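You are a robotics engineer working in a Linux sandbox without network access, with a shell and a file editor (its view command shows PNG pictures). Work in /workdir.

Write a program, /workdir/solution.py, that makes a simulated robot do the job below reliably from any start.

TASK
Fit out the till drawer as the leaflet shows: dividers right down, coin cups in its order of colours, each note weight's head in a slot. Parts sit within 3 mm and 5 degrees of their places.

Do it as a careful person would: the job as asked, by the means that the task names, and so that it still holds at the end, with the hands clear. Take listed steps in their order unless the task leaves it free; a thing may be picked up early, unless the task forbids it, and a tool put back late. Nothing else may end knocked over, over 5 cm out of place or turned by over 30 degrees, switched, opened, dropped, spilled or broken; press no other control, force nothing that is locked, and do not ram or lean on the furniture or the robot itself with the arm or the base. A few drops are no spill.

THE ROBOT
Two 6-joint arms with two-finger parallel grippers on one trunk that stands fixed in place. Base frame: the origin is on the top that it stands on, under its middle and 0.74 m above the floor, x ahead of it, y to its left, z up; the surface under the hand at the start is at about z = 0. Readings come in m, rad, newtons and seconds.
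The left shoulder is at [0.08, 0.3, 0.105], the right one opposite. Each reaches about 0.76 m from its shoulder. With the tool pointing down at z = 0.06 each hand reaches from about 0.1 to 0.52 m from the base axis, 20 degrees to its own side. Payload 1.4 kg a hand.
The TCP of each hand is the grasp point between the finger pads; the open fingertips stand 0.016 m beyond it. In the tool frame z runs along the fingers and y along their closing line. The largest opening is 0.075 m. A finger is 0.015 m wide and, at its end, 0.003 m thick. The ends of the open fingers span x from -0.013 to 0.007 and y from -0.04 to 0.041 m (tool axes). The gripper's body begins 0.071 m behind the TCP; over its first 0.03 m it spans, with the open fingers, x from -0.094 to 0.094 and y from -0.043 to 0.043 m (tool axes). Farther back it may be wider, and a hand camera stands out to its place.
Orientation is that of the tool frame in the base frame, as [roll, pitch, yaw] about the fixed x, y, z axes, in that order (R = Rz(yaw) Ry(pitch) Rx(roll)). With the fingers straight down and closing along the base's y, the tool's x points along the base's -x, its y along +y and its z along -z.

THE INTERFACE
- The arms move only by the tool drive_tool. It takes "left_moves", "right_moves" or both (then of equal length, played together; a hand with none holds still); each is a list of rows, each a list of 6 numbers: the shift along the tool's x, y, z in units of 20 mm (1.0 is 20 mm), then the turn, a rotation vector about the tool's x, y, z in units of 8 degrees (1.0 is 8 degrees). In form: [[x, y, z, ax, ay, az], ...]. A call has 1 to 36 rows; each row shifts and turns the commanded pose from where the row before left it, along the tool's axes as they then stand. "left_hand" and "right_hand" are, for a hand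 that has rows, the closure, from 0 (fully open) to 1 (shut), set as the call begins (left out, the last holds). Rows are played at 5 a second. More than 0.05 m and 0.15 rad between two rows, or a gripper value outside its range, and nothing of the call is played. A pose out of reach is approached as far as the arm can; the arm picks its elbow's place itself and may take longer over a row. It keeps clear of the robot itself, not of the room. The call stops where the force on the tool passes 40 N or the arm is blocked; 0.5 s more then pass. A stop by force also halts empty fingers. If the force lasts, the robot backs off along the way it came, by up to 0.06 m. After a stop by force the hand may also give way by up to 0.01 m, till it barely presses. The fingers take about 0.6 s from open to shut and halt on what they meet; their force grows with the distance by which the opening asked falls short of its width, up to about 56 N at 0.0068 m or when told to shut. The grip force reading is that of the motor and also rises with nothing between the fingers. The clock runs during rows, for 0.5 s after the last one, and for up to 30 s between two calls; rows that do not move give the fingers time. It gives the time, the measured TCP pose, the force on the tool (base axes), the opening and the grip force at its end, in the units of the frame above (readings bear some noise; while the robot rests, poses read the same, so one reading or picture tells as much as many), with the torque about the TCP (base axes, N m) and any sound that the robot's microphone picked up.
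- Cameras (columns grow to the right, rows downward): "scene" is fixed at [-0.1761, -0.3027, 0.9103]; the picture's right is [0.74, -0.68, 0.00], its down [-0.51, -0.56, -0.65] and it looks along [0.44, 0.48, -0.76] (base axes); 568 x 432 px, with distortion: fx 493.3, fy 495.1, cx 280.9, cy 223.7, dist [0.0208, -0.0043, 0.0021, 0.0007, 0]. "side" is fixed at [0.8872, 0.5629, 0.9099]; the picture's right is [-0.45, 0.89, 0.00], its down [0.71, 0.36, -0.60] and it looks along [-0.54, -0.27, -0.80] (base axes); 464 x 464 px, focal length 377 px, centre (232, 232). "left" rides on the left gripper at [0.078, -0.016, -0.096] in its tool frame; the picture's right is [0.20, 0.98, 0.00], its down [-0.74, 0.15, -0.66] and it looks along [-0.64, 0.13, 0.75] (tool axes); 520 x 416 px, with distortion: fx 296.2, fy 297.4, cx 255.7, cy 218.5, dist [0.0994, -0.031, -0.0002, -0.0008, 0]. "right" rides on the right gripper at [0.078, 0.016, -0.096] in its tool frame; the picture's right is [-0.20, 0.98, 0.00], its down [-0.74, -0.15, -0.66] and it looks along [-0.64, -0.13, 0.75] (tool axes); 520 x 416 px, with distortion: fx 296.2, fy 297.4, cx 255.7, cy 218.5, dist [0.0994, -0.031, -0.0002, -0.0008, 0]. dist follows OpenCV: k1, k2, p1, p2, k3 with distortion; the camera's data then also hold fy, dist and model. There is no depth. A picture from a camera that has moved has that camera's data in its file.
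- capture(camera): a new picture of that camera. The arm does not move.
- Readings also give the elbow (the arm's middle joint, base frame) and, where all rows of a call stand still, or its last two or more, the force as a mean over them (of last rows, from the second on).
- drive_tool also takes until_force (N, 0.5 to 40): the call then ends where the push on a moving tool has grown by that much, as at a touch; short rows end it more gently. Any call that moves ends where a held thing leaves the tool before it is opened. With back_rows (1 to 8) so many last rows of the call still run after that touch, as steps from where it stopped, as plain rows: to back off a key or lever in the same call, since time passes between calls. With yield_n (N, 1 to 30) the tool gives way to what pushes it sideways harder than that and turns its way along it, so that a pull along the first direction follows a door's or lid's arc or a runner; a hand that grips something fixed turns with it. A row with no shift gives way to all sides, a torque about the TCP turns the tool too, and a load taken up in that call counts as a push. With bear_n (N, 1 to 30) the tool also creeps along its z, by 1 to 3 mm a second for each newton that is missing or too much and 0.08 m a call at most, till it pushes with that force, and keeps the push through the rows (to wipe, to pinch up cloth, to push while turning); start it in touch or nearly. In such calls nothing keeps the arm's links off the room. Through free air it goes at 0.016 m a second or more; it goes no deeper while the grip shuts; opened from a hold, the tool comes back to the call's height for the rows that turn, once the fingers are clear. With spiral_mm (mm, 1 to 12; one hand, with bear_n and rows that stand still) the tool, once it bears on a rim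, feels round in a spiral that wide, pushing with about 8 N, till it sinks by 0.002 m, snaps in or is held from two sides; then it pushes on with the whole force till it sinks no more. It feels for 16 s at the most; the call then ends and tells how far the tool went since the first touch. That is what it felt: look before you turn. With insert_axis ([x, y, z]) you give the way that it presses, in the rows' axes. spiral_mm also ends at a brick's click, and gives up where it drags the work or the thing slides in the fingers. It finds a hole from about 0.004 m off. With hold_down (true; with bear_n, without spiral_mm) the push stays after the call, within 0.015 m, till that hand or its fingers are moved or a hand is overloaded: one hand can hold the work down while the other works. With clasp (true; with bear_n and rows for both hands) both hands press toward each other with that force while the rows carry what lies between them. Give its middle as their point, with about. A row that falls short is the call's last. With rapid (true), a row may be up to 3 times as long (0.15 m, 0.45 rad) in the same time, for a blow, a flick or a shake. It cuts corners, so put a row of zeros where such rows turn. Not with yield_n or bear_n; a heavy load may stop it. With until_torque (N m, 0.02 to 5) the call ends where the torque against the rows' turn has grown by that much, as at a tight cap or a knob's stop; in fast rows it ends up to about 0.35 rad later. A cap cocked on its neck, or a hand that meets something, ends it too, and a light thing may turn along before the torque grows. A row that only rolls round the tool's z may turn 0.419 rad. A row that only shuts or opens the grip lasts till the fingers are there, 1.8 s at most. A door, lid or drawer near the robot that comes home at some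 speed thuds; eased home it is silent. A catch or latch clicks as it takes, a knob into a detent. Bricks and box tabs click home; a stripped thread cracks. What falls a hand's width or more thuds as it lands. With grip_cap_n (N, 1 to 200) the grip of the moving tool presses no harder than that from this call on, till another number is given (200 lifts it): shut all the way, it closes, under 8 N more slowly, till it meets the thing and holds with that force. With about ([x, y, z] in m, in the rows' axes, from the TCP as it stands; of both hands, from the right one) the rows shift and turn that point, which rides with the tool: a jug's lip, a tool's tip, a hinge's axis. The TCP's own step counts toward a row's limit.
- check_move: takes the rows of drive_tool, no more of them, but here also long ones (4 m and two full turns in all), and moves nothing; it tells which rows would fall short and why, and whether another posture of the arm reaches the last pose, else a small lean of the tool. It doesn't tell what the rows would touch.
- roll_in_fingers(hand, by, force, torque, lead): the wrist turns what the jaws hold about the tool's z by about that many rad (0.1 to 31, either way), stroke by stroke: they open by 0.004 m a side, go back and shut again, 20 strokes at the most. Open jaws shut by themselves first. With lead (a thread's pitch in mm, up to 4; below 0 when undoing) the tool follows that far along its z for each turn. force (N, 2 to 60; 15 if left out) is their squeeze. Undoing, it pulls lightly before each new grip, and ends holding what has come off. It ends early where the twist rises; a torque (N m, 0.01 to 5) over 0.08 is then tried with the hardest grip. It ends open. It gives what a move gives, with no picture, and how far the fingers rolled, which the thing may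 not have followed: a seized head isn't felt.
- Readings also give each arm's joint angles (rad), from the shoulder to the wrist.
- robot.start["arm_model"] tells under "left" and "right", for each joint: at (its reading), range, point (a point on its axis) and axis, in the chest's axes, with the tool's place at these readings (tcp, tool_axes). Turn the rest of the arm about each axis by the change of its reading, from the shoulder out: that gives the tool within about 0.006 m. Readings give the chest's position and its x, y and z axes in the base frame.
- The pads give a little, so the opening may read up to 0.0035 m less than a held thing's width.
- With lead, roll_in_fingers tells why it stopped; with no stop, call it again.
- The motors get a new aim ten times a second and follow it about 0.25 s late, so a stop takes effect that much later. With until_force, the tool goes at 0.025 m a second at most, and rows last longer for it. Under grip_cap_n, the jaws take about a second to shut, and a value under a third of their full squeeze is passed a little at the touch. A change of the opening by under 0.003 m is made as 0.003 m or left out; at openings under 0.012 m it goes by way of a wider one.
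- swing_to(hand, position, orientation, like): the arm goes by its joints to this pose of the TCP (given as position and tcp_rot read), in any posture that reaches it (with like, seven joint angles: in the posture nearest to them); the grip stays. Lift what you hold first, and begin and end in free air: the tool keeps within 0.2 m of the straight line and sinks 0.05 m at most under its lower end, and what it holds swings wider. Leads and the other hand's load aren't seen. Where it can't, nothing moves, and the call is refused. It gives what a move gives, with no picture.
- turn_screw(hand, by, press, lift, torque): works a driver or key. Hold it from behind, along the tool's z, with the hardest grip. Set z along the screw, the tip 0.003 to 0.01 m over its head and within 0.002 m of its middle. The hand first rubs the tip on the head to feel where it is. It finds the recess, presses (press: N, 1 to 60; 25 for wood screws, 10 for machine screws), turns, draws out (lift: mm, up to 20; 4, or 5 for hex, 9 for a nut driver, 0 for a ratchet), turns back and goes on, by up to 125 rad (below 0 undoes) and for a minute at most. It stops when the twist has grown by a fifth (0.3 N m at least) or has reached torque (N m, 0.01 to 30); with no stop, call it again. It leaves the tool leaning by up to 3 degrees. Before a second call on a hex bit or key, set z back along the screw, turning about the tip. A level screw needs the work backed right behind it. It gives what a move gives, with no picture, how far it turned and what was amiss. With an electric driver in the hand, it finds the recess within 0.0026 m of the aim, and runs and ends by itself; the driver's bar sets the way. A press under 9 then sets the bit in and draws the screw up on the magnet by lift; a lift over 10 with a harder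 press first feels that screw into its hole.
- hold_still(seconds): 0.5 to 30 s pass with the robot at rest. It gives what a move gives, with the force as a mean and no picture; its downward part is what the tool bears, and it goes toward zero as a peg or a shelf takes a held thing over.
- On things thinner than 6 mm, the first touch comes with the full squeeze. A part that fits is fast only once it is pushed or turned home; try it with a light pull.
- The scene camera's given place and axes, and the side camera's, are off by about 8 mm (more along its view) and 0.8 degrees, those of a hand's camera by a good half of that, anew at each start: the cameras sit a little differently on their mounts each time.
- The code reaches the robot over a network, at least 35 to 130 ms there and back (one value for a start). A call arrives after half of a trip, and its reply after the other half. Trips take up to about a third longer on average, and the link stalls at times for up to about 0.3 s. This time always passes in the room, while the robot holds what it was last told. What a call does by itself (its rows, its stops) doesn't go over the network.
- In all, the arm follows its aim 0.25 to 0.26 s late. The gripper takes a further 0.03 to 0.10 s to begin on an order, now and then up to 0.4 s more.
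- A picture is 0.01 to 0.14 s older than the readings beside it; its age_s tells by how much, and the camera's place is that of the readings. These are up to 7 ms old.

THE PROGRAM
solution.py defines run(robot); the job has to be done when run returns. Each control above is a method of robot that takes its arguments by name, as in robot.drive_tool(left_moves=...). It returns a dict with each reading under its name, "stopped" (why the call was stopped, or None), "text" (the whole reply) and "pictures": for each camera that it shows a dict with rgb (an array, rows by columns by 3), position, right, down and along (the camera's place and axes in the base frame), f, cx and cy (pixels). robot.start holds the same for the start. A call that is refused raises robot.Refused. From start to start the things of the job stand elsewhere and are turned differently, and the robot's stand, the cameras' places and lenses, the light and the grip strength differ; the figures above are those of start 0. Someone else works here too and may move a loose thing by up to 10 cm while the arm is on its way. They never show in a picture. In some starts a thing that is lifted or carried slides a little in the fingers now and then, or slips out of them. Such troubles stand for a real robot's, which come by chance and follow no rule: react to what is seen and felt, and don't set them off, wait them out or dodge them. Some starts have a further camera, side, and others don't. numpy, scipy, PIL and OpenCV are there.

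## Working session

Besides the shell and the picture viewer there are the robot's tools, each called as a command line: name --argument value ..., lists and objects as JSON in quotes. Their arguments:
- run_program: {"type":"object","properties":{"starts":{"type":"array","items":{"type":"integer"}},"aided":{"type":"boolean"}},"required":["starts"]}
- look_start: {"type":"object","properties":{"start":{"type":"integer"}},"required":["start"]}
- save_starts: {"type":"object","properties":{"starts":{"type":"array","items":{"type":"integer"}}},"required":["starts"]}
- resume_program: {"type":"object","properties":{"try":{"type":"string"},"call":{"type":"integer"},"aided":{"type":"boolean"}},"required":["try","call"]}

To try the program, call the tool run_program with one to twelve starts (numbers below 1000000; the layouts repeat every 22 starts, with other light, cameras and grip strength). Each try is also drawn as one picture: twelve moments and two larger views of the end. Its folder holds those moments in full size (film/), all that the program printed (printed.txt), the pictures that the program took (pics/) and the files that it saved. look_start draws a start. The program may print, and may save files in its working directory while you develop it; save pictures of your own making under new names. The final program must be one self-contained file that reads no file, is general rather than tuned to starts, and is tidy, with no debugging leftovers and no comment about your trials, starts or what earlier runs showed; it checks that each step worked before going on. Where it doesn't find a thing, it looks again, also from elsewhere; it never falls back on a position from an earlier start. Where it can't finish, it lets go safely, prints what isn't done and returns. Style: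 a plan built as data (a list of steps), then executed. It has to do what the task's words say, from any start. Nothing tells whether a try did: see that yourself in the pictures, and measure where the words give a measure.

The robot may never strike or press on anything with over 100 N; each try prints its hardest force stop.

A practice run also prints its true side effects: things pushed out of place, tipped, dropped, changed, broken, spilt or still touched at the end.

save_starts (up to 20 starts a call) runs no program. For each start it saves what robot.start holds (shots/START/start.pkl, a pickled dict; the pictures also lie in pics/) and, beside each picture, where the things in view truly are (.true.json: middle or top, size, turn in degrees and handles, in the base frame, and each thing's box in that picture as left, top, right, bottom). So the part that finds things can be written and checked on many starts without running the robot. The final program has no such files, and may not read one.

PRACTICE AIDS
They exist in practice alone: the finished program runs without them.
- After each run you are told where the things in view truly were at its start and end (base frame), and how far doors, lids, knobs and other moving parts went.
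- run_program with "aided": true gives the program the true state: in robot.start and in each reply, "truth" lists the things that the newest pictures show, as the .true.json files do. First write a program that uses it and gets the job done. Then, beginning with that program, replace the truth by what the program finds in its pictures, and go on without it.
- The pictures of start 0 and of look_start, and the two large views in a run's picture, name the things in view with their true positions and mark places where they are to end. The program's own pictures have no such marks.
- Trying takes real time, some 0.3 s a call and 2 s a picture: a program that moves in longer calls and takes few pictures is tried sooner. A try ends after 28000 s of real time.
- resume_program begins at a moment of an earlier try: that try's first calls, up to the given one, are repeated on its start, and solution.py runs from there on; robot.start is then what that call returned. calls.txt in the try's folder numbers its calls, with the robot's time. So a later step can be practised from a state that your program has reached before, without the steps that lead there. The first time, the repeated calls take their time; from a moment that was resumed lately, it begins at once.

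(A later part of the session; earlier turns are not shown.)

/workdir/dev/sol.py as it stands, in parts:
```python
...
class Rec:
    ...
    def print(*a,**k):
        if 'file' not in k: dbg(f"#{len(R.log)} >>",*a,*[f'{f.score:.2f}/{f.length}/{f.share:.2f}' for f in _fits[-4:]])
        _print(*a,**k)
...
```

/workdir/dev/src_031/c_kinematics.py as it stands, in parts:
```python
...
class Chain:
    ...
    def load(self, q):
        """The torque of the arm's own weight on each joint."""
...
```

```bash
cd /workdir && export OMP_NUM_THREADS=1 OPENBLAS_NUM_THREADS=1 && cat dev/endcheck.py && python dev/endcheck.py '031_*' 2>&1 | tail -n 30
```

```text
"""endcheck.py RUN...: last true places of seated parts against their seats (aided runs)"""
import sys; sys.path.insert(0,'/workdir/dev')
from tools import *
from sol import *
for d in sorted(sum([glob.glob(f'/workdir/runs/{a}') for a in sys.argv[1:]],[])):
    try: st,log=pickle.load(open(d+'/log.pkl','rb'))
    except FileNotFoundError: continue
    res={}
    for e in log:
        T=e['reply'].get('truth') or []; D=[t for t in T if t['name']=='till drawer']
        if not D: continue
        B=inverse(true_pose(D[0]))
        for t in T:
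            sh=SHAPES.get(t['name']); seats={LONG:[LONG_SEAT],SHORT:SHORT_SEATS,CUP:CUP_SEATS,WEIGHT:WEIGHT_SEATS}.get(sh,[])
            for i,s in enumerate(seats):
                c=carry(B,t['centre']); off=(c-carry(s,sh.middle))*1e3
                if np.abs(off).max()<12: res[t['name'][:2],i]=np.r_[off,(t['yaw']-D[0]['yaw']-yaw_of(s)/DEG+90)%180-90]
    print(d.split('/')[-1],len(res),' '.join(f"{k}:"+','.join(f'{x:.1f}' for x in max([v for kk,v in res.items() if kk[0]==k],key=lambda v:np.linalg.norm(v[:3]))) for k in ('lo','sh','co','no') if any(kk[0]==k for kk in res)))
031_start100 12 lo:-0.0,-0.0,0.0,0.0 sh:-0.5,0.0,0.0,0.0 co:0.8,0.5,0.0,0.0 no:-1.0,0.8,0.3,0.0
031_start101 12 lo:-0.5,-0.0,-0.0,0.0 sh:-1.2,-0.0,-0.0,0.0 co:0.1,2.2,-0.0,0.0 no:-2.5,0.9,0.2,0.0
031_start102 12 lo:0.4,-0.1,0.0,0.0 sh:0.6,0.4,0.0,0.0 co:1.3,-0.6,0.0,0.0 no:-1.4,0.7,0.3,-2.0
031_start103 12 lo:-1.0,0.0,0.0,0.0 sh:-0.6,1.0,0.0,0.0 co:-1.3,1.4,0.0,0.0 no:-0.0,1.7,0.3,0.0
031_start104 12 lo:-0.5,-0.0,0.0,0.0 sh:-0.2,0.5,0.0,0.0 co:-1.8,-0.8,0.0,0.0 no:0.5,2.0,0.3,-1.0
031_start105 12 lo:-0.5,1.0,-0.0,0.0 sh:-0.2,0.5,-0.0,0.0 co:0.2,1.2,-0.0,0.0 no:-1.5,0.9,0.2,0.0
031_start106 12 lo:-0.1,-1.0,0.0,0.0 sh:-0.6,-1.0,0.0,0.0 co:0.6,-0.7,0.0,-1.0 no:-1.1,0.6,0.3,-2.0
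031_start107 12 lo:0.0,0.0,0.0,0.0 sh:-1.0,1.0,0.0,0.0 co:-1.0,-1.0,0.0,0.0 no:-1.0,1.1,0.3,1.0
031_start108 3 sh:-0.3,2.0,4.0,0.0
031_start109 12 lo:0.4,0.7,0.0,0.0 sh:-0.7,0.9,0.0,0.0 co:0.0,1.2,0.0,1.0 no:-0.7,1.5,0.3,1.0
031_start110 12 lo:-0.4,-0.1,-0.0,0.0 sh:-0.8,-0.7,-0.0,0.0 co:-0.7,-1.3,-0.0,0.0 no:-0.8,-0.6,0.2,0.0
031_start111 12 lo:-0.0,-0.0,0.0,0.0 sh:0.5,0.1,0.0,0.0 co:0.7,-0.6,0.0,0.0 no:1.0,0.7,0.3,0.0
```

```bash
cd /workdir && cat dev/pics.py dev/rp.py dev/ops.py dev/shadow.py; ls runs/031_start108/pics | sed -n 1,12p; df -h /workdir | tail -n 1; free -m
```

```text
"""pics.py RUN idx...: raw pictures of a run"""
import sys; sys.path.insert(0,'/workdir/dev')
from tools import *
st,log=pickle.load(open(f'/workdir/runs/{sys.argv[1]}/log.pkl','rb')); ims=[]
for a in sys.argv[2:]:
    lo,hi=(a.split('-')*2)[:2]
    for i in range(int(lo),int(hi)+1):
        for c,p in log[i]['reply']['pictures'].items():
            ims.append(label(cv2.imdecode(p['rgb'],1)[...,::-1].copy(),i))
tile(ims,3)
"""replay a run with the run's own solution and keep drawn views: rp.py RUN idx..."""
import sys; sys.path.insert(0,'/workdir/dev')
from tools import *
import importlib.util,os
def load_sol(run):
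    d=f'/workdir/runs/{run}'
    spec=importlib.util.spec_from_file_location('sol',d+'/solution.py'); m=importlib.util.module_from_spec(spec); sys.modules['sol']=m; spec.loader.exec_module(m); return m
if __name__=='__main__':
    run=sys.argv[1]; idx=[int(a) for a in sys.argv[2:]]
    sol=load_sol(run); R=Replay(run,max(idx)+1); os.chdir('/tmp'); ims=[]
    tr=sol.Eyes.track
    def track(self,view,*a):
        r=tr(self,view,*a)
        if R.i-1 in idx: ims.append(label(draw(self,view,sc=float(os.environ.get("SC",1.2))),R.i-1))
        return r
    sol.Eyes.track=track
    try: sol.run(R)
    except End: pass
    tile(ims,2)
"""ops.py RUN...: replay a run with its own solution; record the top-level filter operations into dev/ops/RUN-k.pkl (with pictures, <40MB each)"""
import sys; sys.path.insert(0,'/workdir/dev')
from tools import *
from rp import load_sol
import os
run=sys.argv[1]; sol=load_sol(run)
raw=pickle.load(open(f'/workdir/runs/{run}/log.pkl','rb'))[1]
R=Replay(run,int(sys.argv[2]) if len(sys.argv)>2 else None); os.makedirs('/tmp/'+run,exist_ok=True); os.chdir('/tmp/'+run)
G={'depth':0,'on':False}; ops=[]; used=set()
def enc(x):
    room=G['F'].room
    if isinstance(x,sol.Part): return ('@part',room.parts.index(x))
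    if isinstance(x,sol.Arm): return ('@arm',x.hand)
    if isinstance(x,sol.Tool): return ('@tool',[h for h,a in room.arms.items() if a.tool is x][0])
    if isinstance(x,sol.View): return ('@view',x.idx)
    for t in ('Grip','Find','Template'):
        if isinstance(x,getattr(sol,t)): return ('@nt',t,[enc(v) for v in x])
    if isinstance(x,list): return [enc(v) for v in x]
    return x
def hook(cls,name,skip=lambda *a,**k:False):
    f=getattr(cls,name)
    def g(self,*a,**k):
        top=G['on'] and G['depth']==0 and not skip(*a,**k) and type(self) is not sol.Frame; i0=R.i
        if top:
            room=G['F'].room
            ops.append(dict(i=R.i,name=name,on=None if cls is sol.Eyes else enc(self),a=enc(list(a)),k=k,rng=room.random.bit_generator.state,
                arms={h:(enc(x.held),enc(x.held.grip) if x.held else None,x.opening) for h,x in room.arms.items()},by=sys._getframe(2 if name in('watch','track') else 1).f_code.co_name))
        G['depth']+=1
        try: r=f(self,*a,**k)
        finally: G['depth']-=1
        if name=='take': r.idx=i0
        if top: used.update(range(i0,R.i))
        return r
    setattr(cls,name,g)
for n in ('moved_to','strain'): hook(sol.Tool,n)
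for n in ('put','loosen','attach','shift','expect'): hook(sol.Frame,n)
for n in ('forget','jog'): hook(sol.Part,n)
for n in ('take','track','watch','search'): hook(sol.Eyes,n)
hook(sol.Eyes,'try_guess',lambda *a,keep=False:not keep); hook(sol.Eyes,'support',lambda *a:True)
prep=sol._Fitter.prepare
def prepare(F):
    r=prep(F); G['F']=F; G['on']=True; e=F.room.estimate
    G['snap']=pickle.dumps((e.spread,[{k:enc(v) for k,v in vars(m).items() if k in('parent','local','errors','read','load')} for m in e.members],F.eyes.table_tints))
    return r
sol._Fitter.prepare=prepare
try: sol.run(R)
except End: pass
used=sorted(used)
pickle.dump((R.start,G['snap'],ops),open(f'/workdir/dev/ops/{run}.ops','wb'))
for k in range(0,len(used),90): pickle.dump({i:raw[i]['reply'] for i in used[k:k+90]},open(f'/workdir/dev/ops/{run}-{k//90}.pkl','wb'))
print(run,len(ops),'ops',len(used),'pictures, calls',R.i,'of',len(R.log))
"""shadow.py RUN [first last]: play recorded filter operations with the current code; D=idx,idx draws; V=1 prints each watch"""
import sys; sys.path.insert(0,'/workdir/dev')
from tools import *
import os,sol
exec(open('/workdir/dev/rec.py').read(),vars(sol))
if os.environ.get('PATCH'): exec(open(os.environ['PATCH']).read(),vars(sol))
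run=sys.argv[1]; first,last=map(int,sys.argv[2:4]) if len(sys.argv)>2 else (0,9999)
st,snap,ops=pickle.load(open(f'/workdir/dev/ops/{run}.ops','rb')); replies={}
for f in glob.glob(f'/workdir/dev/ops/{run}-*.pkl'): replies.update(pickle.load(open(f,'rb')))
class Bot:
    start=st; i=0
    def capture(s,camera):
        r=replies[s.i]; s.i+=1; p=r['pictures'][camera]; return {'pictures':{camera:{**p,'rgb':cv2.imdecode(p['rgb'],1)}}}
bot=Bot(); room=sol.Room(bot); eyes=sol.Eyes(bot,room); views={}
def dec(x):
    if isinstance(x,tuple) and x and isinstance(x[0],str):
        return {'@part':lambda i:room.parts[i],'@arm':lambda h:room.arms[h],'@tool':lambda h:room.arms[h].tool,'@view':lambda i:views[i],'@nt':lambda t,v:getattr(sol,t)(*dec(v))}[x[0]](*x[1:])
    return [dec(v) for v in x] if isinstance(x,list) else x
room.estimate.spread,states,eyes.table_tints=pickle.loads(snap)
for m,s in zip(room.estimate.members,states): vars(m).update({k:dec(v) for k,v in s.items()})
for a in room.arms.values(): a.tool.correct(np.zeros(18))
tk=eyes.take
def take(name):
    i=bot.i; views[i]=tk(name)
    for k in sorted(views)[:-4]: del views[k]
    return views[i]
eyes.take=take
def error(part,idx):
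    T=sum([replies[i].get('truth') or [] for i in idx],[])
    ts=[t for t in T if t['name']==part.name or 'cup' in part.name and t['name']=='coin cup']; ds=[t for t in T if t['name']=='till drawer']
    if not ts or not ds: return None
    t=min(ts,key=lambda t:np.linalg.norm(t['centre']-part.middle)); rel=part.seen_from(room.drawer)
    if np.linalg.norm(t['centre']-part.middle)>0.04 or (np.abs(rel[:2,3])>(0.17,0.12)).any(): return None
    d=sol.carry(rel,part.shape.middle)-sol.carry(sol.inverse(sol.true_pose(ds[0])),t['centre'])
    return np.r_[d*1e3,(sol.yaw_of(rel)/sol.DEG-t['yaw']+ds[0]['yaw']+90)%180-90]
D=[int(x) for x in os.environ.get('D','').split(',') if x]; ims=[]; stats={}; unseen=[]; t0=time.process_time()
for op in ops:
    if op['i']>last: break
    bot.i=op['i']; room.random.bit_generator.state=op['rng']
    for p in room.parts: p.grip=None
    for h,(held,grip,opening) in op['arms'].items():
        a=room.arms[h]; a.held,a.opening=dec(held),opening
        if held: a.held.grip=dec(grip)
    a=dec(op['a'])
    try: r=getattr(dec(op['on']) or eyes,op['name'])(*a,**op['k'])
    except KeyError: break
    if op['name']=='attach' and isinstance(a[0],sol.Tool):
        for x in room.arms.values():
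            if x.tool is a[0] and not x.has_gripped: x.has_gripped=True; x.camera.loosen(sol.sigmas_of(3,0))
    idx=range(op['i'],bot.i) if op['name']=='watch' else [op['i']-1] if op['name']=='track' else []
    ims+=[label(draw(eyes,views[i],sc=float(os.environ.get('SC',1))),i) for i in idx if i in D]
    if op['name']=='watch' and op['i']>=first:
        part=a[1][-1]; e=error(part,idx)
        fs=[sol.refine(views[i],p,*[p.seen_from(views[i].camera)]*2,np.eye(6)*1e12,eyes.hider(views[i],p)) for i in idx for p in a[1]]
        if e is not None and len(idx)==2: stats.setdefault(part.name.split()[-1],[]).append([*e,*[f.score*100 for f in fs]])
        if part not in r: unseen.append(f"{op['i']}{part.name[0]}/{op['by'][:3]}")
        if os.environ.get('V'): print(op['i'],op['by'],part.name[:2],a[0][0].hand[0],'E',None if e is None else e.round(1),' '.join(f'{f.score*100:.0f}/{f.length}' for f in fs),'cam',(a[0][0].camera.local[:3,3]*1e3).round(1),(np.sqrt(np.diag(a[0][0].camera.spread(a[0][0].tool)))[:3]*1e3).round(1))
        if 'HOOK' in vars(sol): sol.HOOK(locals())
for k,v in stats.items():
    v=np.array(v); print(f'{run} {k:8s} n={len(v):3d} rms',np.sqrt((v[:,:4]**2).mean(0)).round(2),'>2mm',(np.abs(v[:,:2]).max(1)>2).sum(),'>3.5',(np.abs(v[:,:3]).max(1)>3.5).sum(),'scores',v[:,4:].mean(0).round())
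print('  unseen',*unseen,f'cpu {time.process_time()-t0:.0f}')
if ims: tile(ims,int(os.environ.get('COLS',3)))
000_left.json
000_left.png
000_right.json
000_right.png
000_scene.json
000_scene.png
000_side.json
000_side.png
010_left.json
010_left.png
014_left.json
014_left.png
/dev/vda        252G  6.5G   75G   8% /
               total        used        free      shared  buff/cache   available
Mem:            3984         445        1671          13        2110        3538
Swap:              0           0           0
```

```bash
cd /workdir && export OMP_NUM_THREADS=1 OPENBLAS_NUM_THREADS=1 && python - <<'E'
import pickle
st,log=pickle.load(open('runs/031_start108/log.pkl','rb'))
for i in list(range(64,400)):
    T=log[i]['reply'].get('truth') or []
    for t in T:
        if t['name']=='long divider': print(i,t['centre'],t['yaw'],t['foot_top_z'])
pickle.dump((st,log[:900]),open('runs/031_start108/log.pkl','wb'))
E
python dev/rp.py 031_start108 76 77 91 92 114 115 224 225
```

```text
64 [0.262, 0.709, 0.029] 5.0 [0.006, 0.052]
65 [0.262, 0.709, 0.029] 5.0 [0.006, 0.052]
66 [0.262, 0.709, 0.029] 5.0 [0.006, 0.052]
67 [0.262, 0.709, 0.029] 5.0 [0.006, 0.052]
68 [0.262, 0.709, 0.029] 5.0 [0.006, 0.052]
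69 [0.262, 0.709, 0.029] 5.0 [0.006, 0.052]
70 [0.262, 0.709, 0.029] 5.0 [0.006, 0.052]
71 [0.262, 0.709, 0.029] 5.0 [0.006, 0.052]
72 [0.262, 0.709, 0.029] 5.0 [0.006, 0.052]
73 [0.262, 0.709, 0.029] 5.0 [0.006, 0.052]
74 [0.262, 0.709, 0.029] 5.0 [0.006, 0.052]
75 [0.262, 0.709, 0.029] 5.0 [0.006, 0.052]
76 [0.262, 0.709, 0.029] 5.0 [0.006, 0.052]
77 [0.262, 0.709, 0.029] 5.0 [0.006, 0.052]
78 [0.262, 0.709, 0.029] 5.0 [0.006, 0.052]
79 [0.262, 0.709, 0.029] 5.0 [0.006, 0.052]
80 [0.262, 0.709, 0.029] 5.0 [0.006, 0.052]
81 [0.262, 0.709, 0.029] 5.0 [0.006, 0.052]
82 [0.262, 0.709, 0.029] 5.0 [0.006, 0.052]
83 [0.262, 0.709, 0.029] 5.0 [0.006, 0.052]
84 [0.262, 0.709, 0.029] 5.0 [0.006, 0.052]
85 [0.262, 0.709, 0.029] 5.0 [0.006, 0.052]
86 [0.262, 0.709, 0.029] 5.0 [0.006, 0.052]
87 [0.262, 0.709, 0.029] 5.0 [0.006, 0.052]
88 [0.262, 0.709, 0.029] 5.0 [0.006, 0.052]
89 [0.262, 0.709, 0.029] 5.0 [0.006, 0.052]
90 [0.262, 0.709, 0.029] 5.0 [0.006, 0.052]
91 [0.262, 0.709, 0.029] 5.0 [0.006, 0.052]
92 [0.262, 0.709, 0.029] 5.0 [0.006, 0.052]
93 [0.262, 0.709, 0.029] 5.0 [0.006, 0.052]
94 [0.262, 0.709, 0.029] 5.0 [0.006, 0.052]
95 [0.262, 0.709, 0.029] 5.0 [0.006, 0.052]
96 [0.262, 0.709, 0.029] 5.0 [0.006, 0.052]
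97 [0.262, 0.709, 0.029] 5.0 [0.006, 0.052]
98 [0.262, 0.709, 0.029] 5.0 [0.006, 0.052]
99 [0.262, 0.709, 0.029] 5.0 [0.006, 0.052]
100 [0.262, 0.709, 0.029] 5.0 [0.006, 0.052]
101 [0.262, 0.709, 0.029] 5.0 [0.006, 0.052]
102 [0.262, 0.709, 0.029] 5.0 [0.006, 0.052]
103 [0.262, 0.709, 0.029] 5.0 [0.006, 0.052]
104 [0.262, 0.709, 0.029] 5.0 [0.006, 0.052]
105 [0.262, 0.709, 0.029] 5.0 [0.006, 0.052]
106 [0.262, 0.709, 0.029] 5.0 [0.006, 0.052]
107 [0.262, 0.709, 0.029] 5.0 [0.006, 0.052]
108 [0.262, 0.709, 0.029] 5.0 [0.006, 0.052]
109 [0.262, 0.709, 0.029] 5.0 [0.006, 0.052]
110 [0.262, 0.709, 0.029] 5.0 [0.006, 0.052]
111 [0.262, 0.709, 0.029] 5.0 [0.006, 0.052]
112 [0.262, 0.709, 0.029] 5.0 [0.006, 0.052]
113 [0.262, 0.709, 0.029] 5.0 [0.006, 0.052]
114 [0.262, 0.709, 0.029] 5.0 [0.006, 0.052]
115 [0.262, 0.709, 0.029] 5.0 [0.006, 0.052]
116 [0.262, 0.709, 0.029] 5.0 [0.006, 0.052]
117 [0.262, 0.709, 0.029] 5.0 [0.006, 0.052]
118 [0.262, 0.709, 0.029] 5.0 [0.006, 0.052]
119 [0.262, 0.709, 0.029] 5.0 [0.006, 0.052]
120 [0.262, 0.709, 0.029] 5.0 [0.006, 0.052]
121 [0.262, 0.709, 0.029] 5.0 [0.006, 0.052]
122 [0.262, 0.709, 0.029] 5.0 [0.006, 0.052]
123 [0.262, 0.709, 0.029] 5.0 [0.006, 0.052]
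124 [0.262, 0.709, 0.029] 5.0 [0.006, 0.052]
125 [0.262, 0.709, 0.029] 5.0 [0.006, 0.052]
126 [0.262, 0.709, 0.029] 5.0 [0.006, 0.052]
127 [0.262, 0.709, 0.029] 5.0 [0.006, 0.052]
128 [0.262, 0.709, 0.029] 5.0 [0.006, 0.052]
129 [0.262, 0.709, 0.029] 5.0 [0.006, 0.052]
130 [0.262, 0.709, 0.029] 5.0 [0.006, 0.052]
131 [0.262, 0.709, 0.029] 5.0 [0.006, 0.052]
132 [0.262, 0.709, 0.029] 5.0 [0.006, 0.052]
133 [0.262, 0.709, 0.029] 5.0 [0.006, 0.052]
134 [0.262, 0.709, 0.029] 5.0 [0.006, 0.052]
135 [0.262, 0.709, 0.029] 5.0 [0.006, 0.052]
136 [0.262, 0.709, 0.029] 5.0 [0.006, 0.052]
137 [0.262, 0.709, 0.029] 5.0 [0.006, 0.052]
138 [0.262, 0.709, 0.029] 5.0 [0.006, 0.052]
139 [0.262, 0.709, 0.029] 5.0 [0.006, 0.052]
140 [0.262, 0.709, 0.029] 5.0 [0.006, 0.052]
141 [0.262, 0.709, 0.029] 5.0 [0.006, 0.052]
142 [0.262, 0.709, 0.029] 5.0 [0.006, 0.052]
143 [0.262, 0.709, 0.029] 5.0 [0.006, 0.052]
144 [0.262, 0.709, 0.029] 5.0 [0.006, 0.052]
145 [0.262, 0.709, 0.029] 5.0 [0.006, 0.052]
146 [0.262, 0.709, 0.029] 5.0 [0.006, 0.052]
147 [0.262, 0.709, 0.029] 5.0 [0.006, 0.052]
148 [0.262, 0.709, 0.029] 5.0 [0.006, 0.052]
149 [0.262, 0.709, 0.029] 5.0 [0.006, 0.052]
150 [0.262, 0.709, 0.029] 5.0 [0.006, 0.052]
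151 [0.262, 0.709, 0.029] 5.0 [0.006, 0.052]
152 [0.262, 0.709, 0.029] 5.0 [0.006, 0.052]
153 [0.262, 0.709, 0.029] 5.0 [0.006, 0.052]
154 [0.262, 0.709, 0.029] 5.0 [0.006, 0.052]
155 [0.262, 0.709, 0.029] 5.0 [0.006, 0.052]
156 [0.262, 0.709, 0.029] 5.0 [0.006, 0.052]
157 [0.262, 0.709, 0.029] 5.0 [0.006, 0.052]
158 [0.262, 0.709, 0.029] 5.0 [0.006, 0.052]
159 [0.262, 0.709, 0.029] 5.0 [0.006, 0.052]
160 [0.262, 0.709, 0.029] 5.0 [0.006, 0.052]
161 [0.262, 0.709, 0.029] 5.0 [0.006, 0.052]
162 [0.262, 0.709, 0.029] 5.0 [0.006, 0.052]
163 [0.262, 0.709, 0.029] 5.0 [0.006, 0.052]
164 [0.262, 0.709, 0.029] 5.0 [0.006, 0.052]
165 [0.262, 0.709, 0.029] 5.0 [0.006, 0.052]
166 [0.262, 0.709, 0.029] 5.0 [0.006, 0.052]
167 [0.262, 0.709, 0.029] 5.0 [0.006, 0.052]
168 [0.262, 0.709, 0.029] 5.0 [0.006, 0.052]
169 [0.262, 0.709, 0.029] 5.0 [0.006, 0.052]
170 [0.262, 0.709, 0.029] 5.0 [0.006, 0.052]
171 [0.262, 0.709, 0.029] 5.0 [0.006, 0.052]
172 [0.262, 0.709, 0.029] 5.0 [0.006, 0.052]
173 [0.262, 0.709, 0.029] 5.0 [0.006, 0.052]
174 [0.262, 0.709, 0.029] 5.0 [0.006, 0.052]
175 [0.262, 0.709, 0.029] 5.0 [0.006, 0.052]
176 [0.262, 0.709, 0.029] 5.0 [0.006, 0.052]
177 [0.262, 0.709, 0.029] 5.0 [0.006, 0.052]
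178 [0.262, 0.709, 0.029] 5.0 [0.006, 0.052]
179 [0.262, 0.709, 0.029] 5.0 [0.006, 0.052]
180 [0.262, 0.709, 0.029] 5.0 [0.006, 0.052]
181 [0.262, 0.709, 0.029] 5.0 [0.006, 0.052]
182 [0.262, 0.709, 0.029] 5.0 [0.006, 0.052]
183 [0.262, 0.709, 0.029] 5.0 [0.006, 0.052]
184 [0.262, 0.709, 0.029] 5.0 [0.006, 0.052]
185 [0.262, 0.709, 0.029] 5.0 [0.006, 0.052]
186 [0.262, 0.709, 0.029] 5.0 [0.006, 0.052]
187 [0.262, 0.709, 0.029] 5.0 [0.006, 0.052]
188 [0.262, 0.709, 0.029] 5.0 [0.006, 0.052]
189 [0.262, 0.709, 0.029] 5.0 [0.006, 0.052]
190 [0.262, 0.709, 0.029] 5.0 [0.006, 0.052]
191 [0.262, 0.709, 0.029] 5.0 [0.006, 0.052]
192 [0.262, 0.709, 0.029] 5.0 [0.006, 0.052]
193 [0.262, 0.709, 0.029] 5.0 [0.006, 0.052]
194 [0.262, 0.709, 0.029] 5.0 [0.006, 0.052]
195 [0.262, 0.709, 0.029] 5.0 [0.006, 0.052]
196 [0.262, 0.709, 0.029] 5.0 [0.006, 0.052]
197 [0.262, 0.709, 0.029] 5.0 [0.006, 0.052]
198 [0.262, 0.709, 0.029] 5.0 [0.006, 0.052]
199 [0.262, 0.709, 0.029] 5.0 [0.006, 0.052]
200 [0.262, 0.709, 0.029] 5.0 [0.006, 0.052]
201 [0.262, 0.709, 0.029] 5.0 [0.006, 0.052]
202 [0.262, 0.709, 0.029] 5.0 [0.006, 0.052]
203 [0.262, 0.709, 0.029] 5.0 [0.006, 0.052]
204 [0.262, 0.709, 0.029] 5.0 [0.006, 0.052]
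205 [0.262, 0.709, 0.029] 5.0 [0.006, 0.052]
206 [0.262, 0.709, 0.029] 5.0 [0.006, 0.052]
207 [0.262, 0.709, 0.029] 5.0 [0.006, 0.052]
208 [0.262, 0.709, 0.029] 5.0 [0.006, 0.052]
209 [0.262, 0.709, 0.029] 5.0 [0.006, 0.052]
210 [0.262, 0.709, 0.029] 5.0 [0.006, 0.052]
211 [0.262, 0.709, 0.029] 5.0 [0.006, 0.052]
212 [0.262, 0.709, 0.029] 5.0 [0.006, 0.052]
213 [0.262, 0.709, 0.029] 5.0 [0.006, 0.052]
214 [0.262, 0.709, 0.029] 5.0 [0.006, 0.052]
215 [0.262, 0.709, 0.029] 5.0 [0.006, 0.052]
216 [0.262, 0.709, 0.029] 5.0 [0.006, 0.052]
217 [0.262, 0.709, 0.029] 5.0 [0.006, 0.052]
218 [0.262, 0.709, 0.029] 5.0 [0.006, 0.052]
219 [0.262, 0.709, 0.029] 5.0 [0.006, 0.052]
220 [0.262, 0.709, 0.029] 5.0 [0.006, 0.052]
221 [0.262, 0.709, 0.029] 5.0 [0.006, 0.052]
222 [0.262, 0.709, 0.029] 5.0 [0.006, 0.052]
223 [0.262, 0.709, 0.029] 5.0 [0.006, 0.052]
224 [0.262, 0.709, 0.029] 5.0 [0.006, 0.052]
225 [0.262, 0.709, 0.029] 5.0 [0.006, 0.052]
226 [0.262, 0.709, 0.029] 5.0 [0.006, 0.052]
227 [0.262, 0.709, 0.029] 5.0 [0.006, 0.052]
228 [0.262, 0.709, 0.029] 5.0 [0.006, 0.052]
229 [0.262, 0.709, 0.029] 5.0 [0.006, 0.052]
230 [0.262, 0.709, 0.029] 5.0 [0.006, 0.052]
231 [0.262, 0.709, 0.029] 5.0 [0.006, 0.052]
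232 [0.262, 0.709, 0.029] 5.0 [0.006, 0.052]
233 [0.262, 0.709, 0.029] 5.0 [0.006, 0.052]
234 [0.262, 0.709, 0.029] 5.0 [0.006, 0.052]
235 [0.262, 0.71, 0.029] 5.0 [0.006, 0.052]
236 [0.262, 0.71, 0.029] 5.0 [0.006, 0.052]
237 [0.262, 0.71, 0.029] 5.0 [0.006, 0.052]
238 [0.262, 0.71, 0.029] 5.0 [0.006, 0.052]
239 [0.262, 0.71, 0.029] 5.0 [0.006, 0.052]
240 [0.262, 0.71, 0.029] 5.0 [0.006, 0.052]
241 [0.262, 0.71, 0.029] 5.0 [0.006, 0.052]
242 [0.262, 0.71, 0.029] 5.0 [0.006, 0.052]
243 [0.262, 0.71, 0.029] 5.0 [0.006, 0.052]
244 [0.262, 0.71, 0.029] 5.0 [0.006, 0.052]
245 [0.262, 0.71, 0.029] 5.0 [0.006, 0.052]
246 [0.262, 0.71, 0.029] 5.0 [0.006, 0.052]
247 [0.262, 0.71, 0.029] 5.0 [0.006, 0.052]
248 [0.262, 0.71, 0.029] 5.0 [0.006, 0.052]
249 [0.262, 0.71, 0.029] 5.0 [0.006, 0.052]
250 [0.262, 0.71, 0.029] 5.0 [0.006, 0.052]
251 [0.262, 0.71, 0.029] 5.0 [0.006, 0.052]
252 [0.262, 0.71, 0.029] 5.0 [0.006, 0.052]
253 [0.262, 0.71, 0.029] 5.0 [0.006, 0.052]
254 [0.262, 0.71, 0.029] 5.0 [0.006, 0.052]
255 [0.262, 0.71, 0.029] 5.0 [0.006, 0.052]
256 [0.262, 0.71, 0.029] 5.0 [0.006, 0.052]
257 [0.262, 0.71, 0.029] 5.0 [0.006, 0.052]
258 [0.262, 0.71, 0.029] 5.0 [0.006, 0.052]
259 [0.262, 0.71, 0.029] 5.0 [0.006, 0.052]
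260 [0.262, 0.71, 0.029] 5.0 [0.006, 0.052]
261 [0.262, 0.71, 0.029] 5.0 [0.006, 0.052]
262 [0.262, 0.71, 0.029] 5.0 [0.006, 0.052]
263 [0.262, 0.71, 0.029] 5.0 [0.006, 0.052]
264 [0.262, 0.71, 0.029] 5.0 [0.006, 0.052]
265 [0.262, 0.71, 0.029] 5.0 [0.006, 0.052]
266 [0.262, 0.71, 0.029] 5.0 [0.006, 0.052]
267 [0.262, 0.71, 0.029] 5.0 [0.006, 0.052]
268 [0.262, 0.71, 0.029] 5.0 [0.006, 0.052]
269 [0.262, 0.71, 0.029] 5.0 [0.006, 0.052]
270 [0.262, 0.71, 0.029] 5.0 [0.006, 0.052]
271 [0.262, 0.71, 0.029] 5.0 [0.006, 0.052]
272 [0.262, 0.71, 0.029] 5.0 [0.006, 0.052]
273 [0.262, 0.71, 0.029] 5.0 [0.006, 0.052]
274 [0.262, 0.71, 0.029] 5.0 [0.006, 0.052]
275 [0.262, 0.71, 0.029] 5.0 [0.006, 0.052]
276 [0.262, 0.71, 0.029] 5.0 [0.006, 0.052]
277 [0.262, 0.71, 0.029] 5.0 [0.006, 0.052]
278 [0.262, 0.71, 0.029] 5.0 [0.006, 0.052]
279 [0.262, 0.71, 0.029] 5.0 [0.006, 0.052]
280 [0.262, 0.71, 0.029] 5.0 [0.006, 0.052]
281 [0.262, 0.71, 0.029] 5.0 [0.006, 0.052]
282 [0.262, 0.71, 0.029] 5.0 [0.006, 0.052]
283 [0.262, 0.71, 0.029] 5.0 [0.006, 0.052]
284 [0.262, 0.71, 0.029] 5.0 [0.006, 0.052]
285 [0.262, 0.71, 0.029] 5.0 [0.006, 0.052]
286 [0.262, 0.71, 0.029] 5.0 [0.006, 0.052]
287 [0.262, 0.71, 0.029] 5.0 [0.006, 0.052]
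288 [0.262, 0.71, 0.029] 5.0 [0.006, 0.052]
289 [0.262, 0.71, 0.029] 5.0 [0.006, 0.052]
290 [0.262, 0.71, 0.029] 5.0 [0.006, 0.052]
291 [0.262, 0.71, 0.029] 5.0 [0.006, 0.052]
292 [0.262, 0.71, 0.029] 5.0 [0.006, 0.052]
293 [0.262, 0.71, 0.029] 5.0 [0.006, 0.052]
294 [0.262, 0.71, 0.029] 5.0 [0.006, 0.052]
295 [0.262, 0.71, 0.029] 5.0 [0.006, 0.052]
296 [0.262, 0.71, 0.029] 5.0 [0.006, 0.052]
297 [0.262, 0.71, 0.029] 5.0 [0.006, 0.052]
298 [0.262, 0.71, 0.029] 5.0 [0.006, 0.052]
299 [0.262, 0.71, 0.029] 5.0 [0.006, 0.052]
300 [0.262, 0.71, 0.029] 5.0 [0.006, 0.052]
301 [0.262, 0.71, 0.029] 5.0 [0.006, 0.052]
302 [0.262, 0.71, 0.029] 5.0 [0.006, 0.052]
303 [0.262, 0.71, 0.029] 5.0 [0.006, 0.052]
304 [0.262, 0.71, 0.029] 5.0 [0.006, 0.052]
305 [0.262, 0.71, 0.029] 5.0 [0.006, 0.052]
306 [0.262, 0.71, 0.029] 5.0 [0.006, 0.052]
307 [0.262, 0.71, 0.029] 5.0 [0.006, 0.052]
308 [0.262, 0.71, 0.029] 5.0 [0.006, 0.052]
309 [0.262, 0.71, 0.029] 5.0 [0.006, 0.052]
310 [0.262, 0.71, 0.029] 5.0 [0.006, 0.052]
311 [0.262, 0.71, 0.029] 5.0 [0.006, 0.052]
312 [0.262, 0.71, 0.029] 5.0 [0.006, 0.052]
313 [0.262, 0.71, 0.029] 5.0 [0.006, 0.052]
314 [0.262, 0.71, 0.029] 5.0 [0.006, 0.052]
315 [0.262, 0.71, 0.029] 5.0 [0.006, 0.052]
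316 [0.262, 0.71, 0.029] 5.0 [0.006, 0.052]
317 [0.262, 0.71, 0.029] 5.0 [0.006, 0.052]
318 [0.262, 0.71, 0.029] 5.0 [0.006, 0.052]
319 [0.262, 0.71, 0.029] 5.0 [0.006, 0.052]
320 [0.262, 0.71, 0.029] 5.0 [0.006, 0.052]
321 [0.262, 0.71, 0.029] 5.0 [0.006, 0.052]
322 [0.262, 0.71, 0.029] 5.0 [0.006, 0.052]
323 [0.262, 0.71, 0.029] 5.0 [0.006, 0.052]
324 [0.262, 0.71, 0.029] 5.0 [0.006, 0.052]
325 [0.262, 0.71, 0.029] 5.0 [0.006, 0.052]
326 [0.262, 0.71, 0.029] 5.0 [0.006, 0.052]
327 [0.262, 0.71, 0.029] 5.0 [0.006, 0.052]
328 [0.262, 0.71, 0.029] 5.0 [0.006, 0.052]
329 [0.262, 0.71, 0.029] 5.0 [0.006, 0.052]
330 [0.262, 0.71, 0.029] 5.0 [0.006, 0.052]
331 [0.262, 0.71, 0.029] 5.0 [0.006, 0.052]
332 [0.262, 0.71, 0.029] 5.0 [0.006, 0.052]
333 [0.262, 0.71, 0.029] 5.0 [0.006, 0.052]
334 [0.262, 0.71, 0.029] 5.0 [0.006, 0.052]
335 [0.262, 0.71, 0.029] 5.0 [0.006, 0.052]
336 [0.262, 0.71, 0.029] 5.0 [0.006, 0.052]
337 [0.262, 0.71, 0.029] 5.0 [0.006, 0.052]
338 [0.262, 0.71, 0.029] 5.0 [0.006, 0.052]
339 [0.262, 0.71, 0.029] 5.0 [0.006, 0.052]
340 [0.262, 0.71, 0.029] 5.0 [0.006, 0.052]
341 [0.262, 0.71, 0.029] 5.0 [0.006, 0.052]
342 [0.262, 0.71, 0.029] 5.0 [0.006, 0.052]
343 [0.262, 0.71, 0.029] 5.0 [0.006, 0.052]
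344 [0.262, 0.71, 0.029] 5.0 [0.006, 0.052]
345 [0.262, 0.71, 0.029] 5.0 [0.006, 0.052]
346 [0.262, 0.71, 0.029] 5.0 [0.006, 0.052]
347 [0.262, 0.71, 0.029] 5.0 [0.006, 0.052]
348 [0.262, 0.71, 0.029] 5.0 [0.006, 0.052]
349 [0.262, 0.71, 0.029] 5.0 [0.006, 0.052]
350 [0.262, 0.71, 0.029] 5.0 [0.006, 0.052]
351 [0.262, 0.71, 0.029] 5.0 [0.006, 0.052]
352 [0.262, 0.71, 0.029] 5.0 [0.006, 0.052]
353 [0.262, 0.71, 0.029] 5.0 [0.006, 0.052]
354 [0.262, 0.71, 0.029] 5.0 [0.006, 0.052]
355 [0.262, 0.71, 0.029] 5.0 [0.006, 0.052]
356 [0.262, 0.71, 0.029] 5.0 [0.006, 0.052]
357 [0.262, 0.71, 0.029] 5.0 [0.006, 0.052]
358 [0.262, 0.71, 0.029] 5.0 [0.006, 0.052]
359 [0.262, 0.71, 0.029] 5.0 [0.006, 0.052]
360 [0.262, 0.71, 0.029] 5.0 [0.006, 0.052]
361 [0.262, 0.71, 0.029] 5.0 [0.006, 0.052]
362 [0.262, 0.71, 0.029] 5.0 [0.006, 0.052]
363 [0.262, 0.71, 0.029] 5.0 [0.006, 0.052]
364 [0.262, 0.71, 0.029] 5.0 [0.006, 0.052]
365 [0.262, 0.71, 0.029] 5.0 [0.006, 0.052]
366 [0.262, 0.71, 0.029] 5.0 [0.006, 0.052]
367 [0.262, 0.71, 0.029] 5.0 [0.006, 0.052]
368 [0.262, 0.71, 0.029] 5.0 [0.006, 0.052]
369 [0.262, 0.71, 0.029] 5.0 [0.006, 0.052]
370 [0.262, 0.71, 0.029] 5.0 [0.006, 0.052]
371 [0.262, 0.71, 0.029] 5.0 [0.006, 0.052]
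372 [0.262, 0.71, 0.029] 5.0 [0.006, 0.052]
373 [0.262, 0.71, 0.029] 5.0 [0.006, 0.052]
374 [0.262, 0.71, 0.029] 5.0 [0.006, 0.052]
375 [0.262, 0.71, 0.029] 5.0 [0.006, 0.052]
376 [0.262, 0.71, 0.029] 5.0 [0.006, 0.052]
377 [0.262, 0.71, 0.029] 5.0 [0.006, 0.052]
378 [0.262, 0.71, 0.029] 5.0 [0.006, 0.052]
379 [0.262, 0.71, 0.029] 5.0 [0.006, 0.052]
380 [0.262, 0.71, 0.029] 5.0 [0.006, 0.052]
381 [0.262, 0.71, 0.029] 5.0 [0.006, 0.052]
382 [0.262, 0.71, 0.029] 5.0 [0.006, 0.052]
383 [0.262, 0.71, 0.029] 5.0 [0.006, 0.052]
384 [0.262, 0.71, 0.029] 5.0 [0.006, 0.052]
385 [0.262, 0.71, 0.029] 5.0 [0.006, 0.052]
386 [0.262, 0.71, 0.029] 5.0 [0.006, 0.052]
387 [0.262, 0.71, 0.029] 5.0 [0.006, 0.052]
388 [0.262, 0.71, 0.029] 5.0 [0.006, 0.052]
389 [0.262, 0.71, 0.029] 5.0 [0.006, 0.052]
390 [0.262, 0.71, 0.029] 5.0 [0.006, 0.052]
391 [0.262, 0.71, 0.029] 5.0 [0.006, 0.052]
392 [0.262, 0.71, 0.029] 5.0 [0.006, 0.052]
393 [0.262, 0.71, 0.029] 5.0 [0.006, 0.052]
394 [0.262, 0.71, 0.029] 5.0 [0.006, 0.052]
395 [0.262, 0.71, 0.029] 5.0 [0.006, 0.052]
396 [0.262, 0.71, 0.029] 5.0 [0.006, 0.052]
397 [0.262, 0.71, 0.029] 5.0 [0.006, 0.052]
398 [0.262, 0.71, 0.029] 5.0 [0.006, 0.052]
399 [0.262, 0.71, 0.029] 5.0 [0.006, 0.052]
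```

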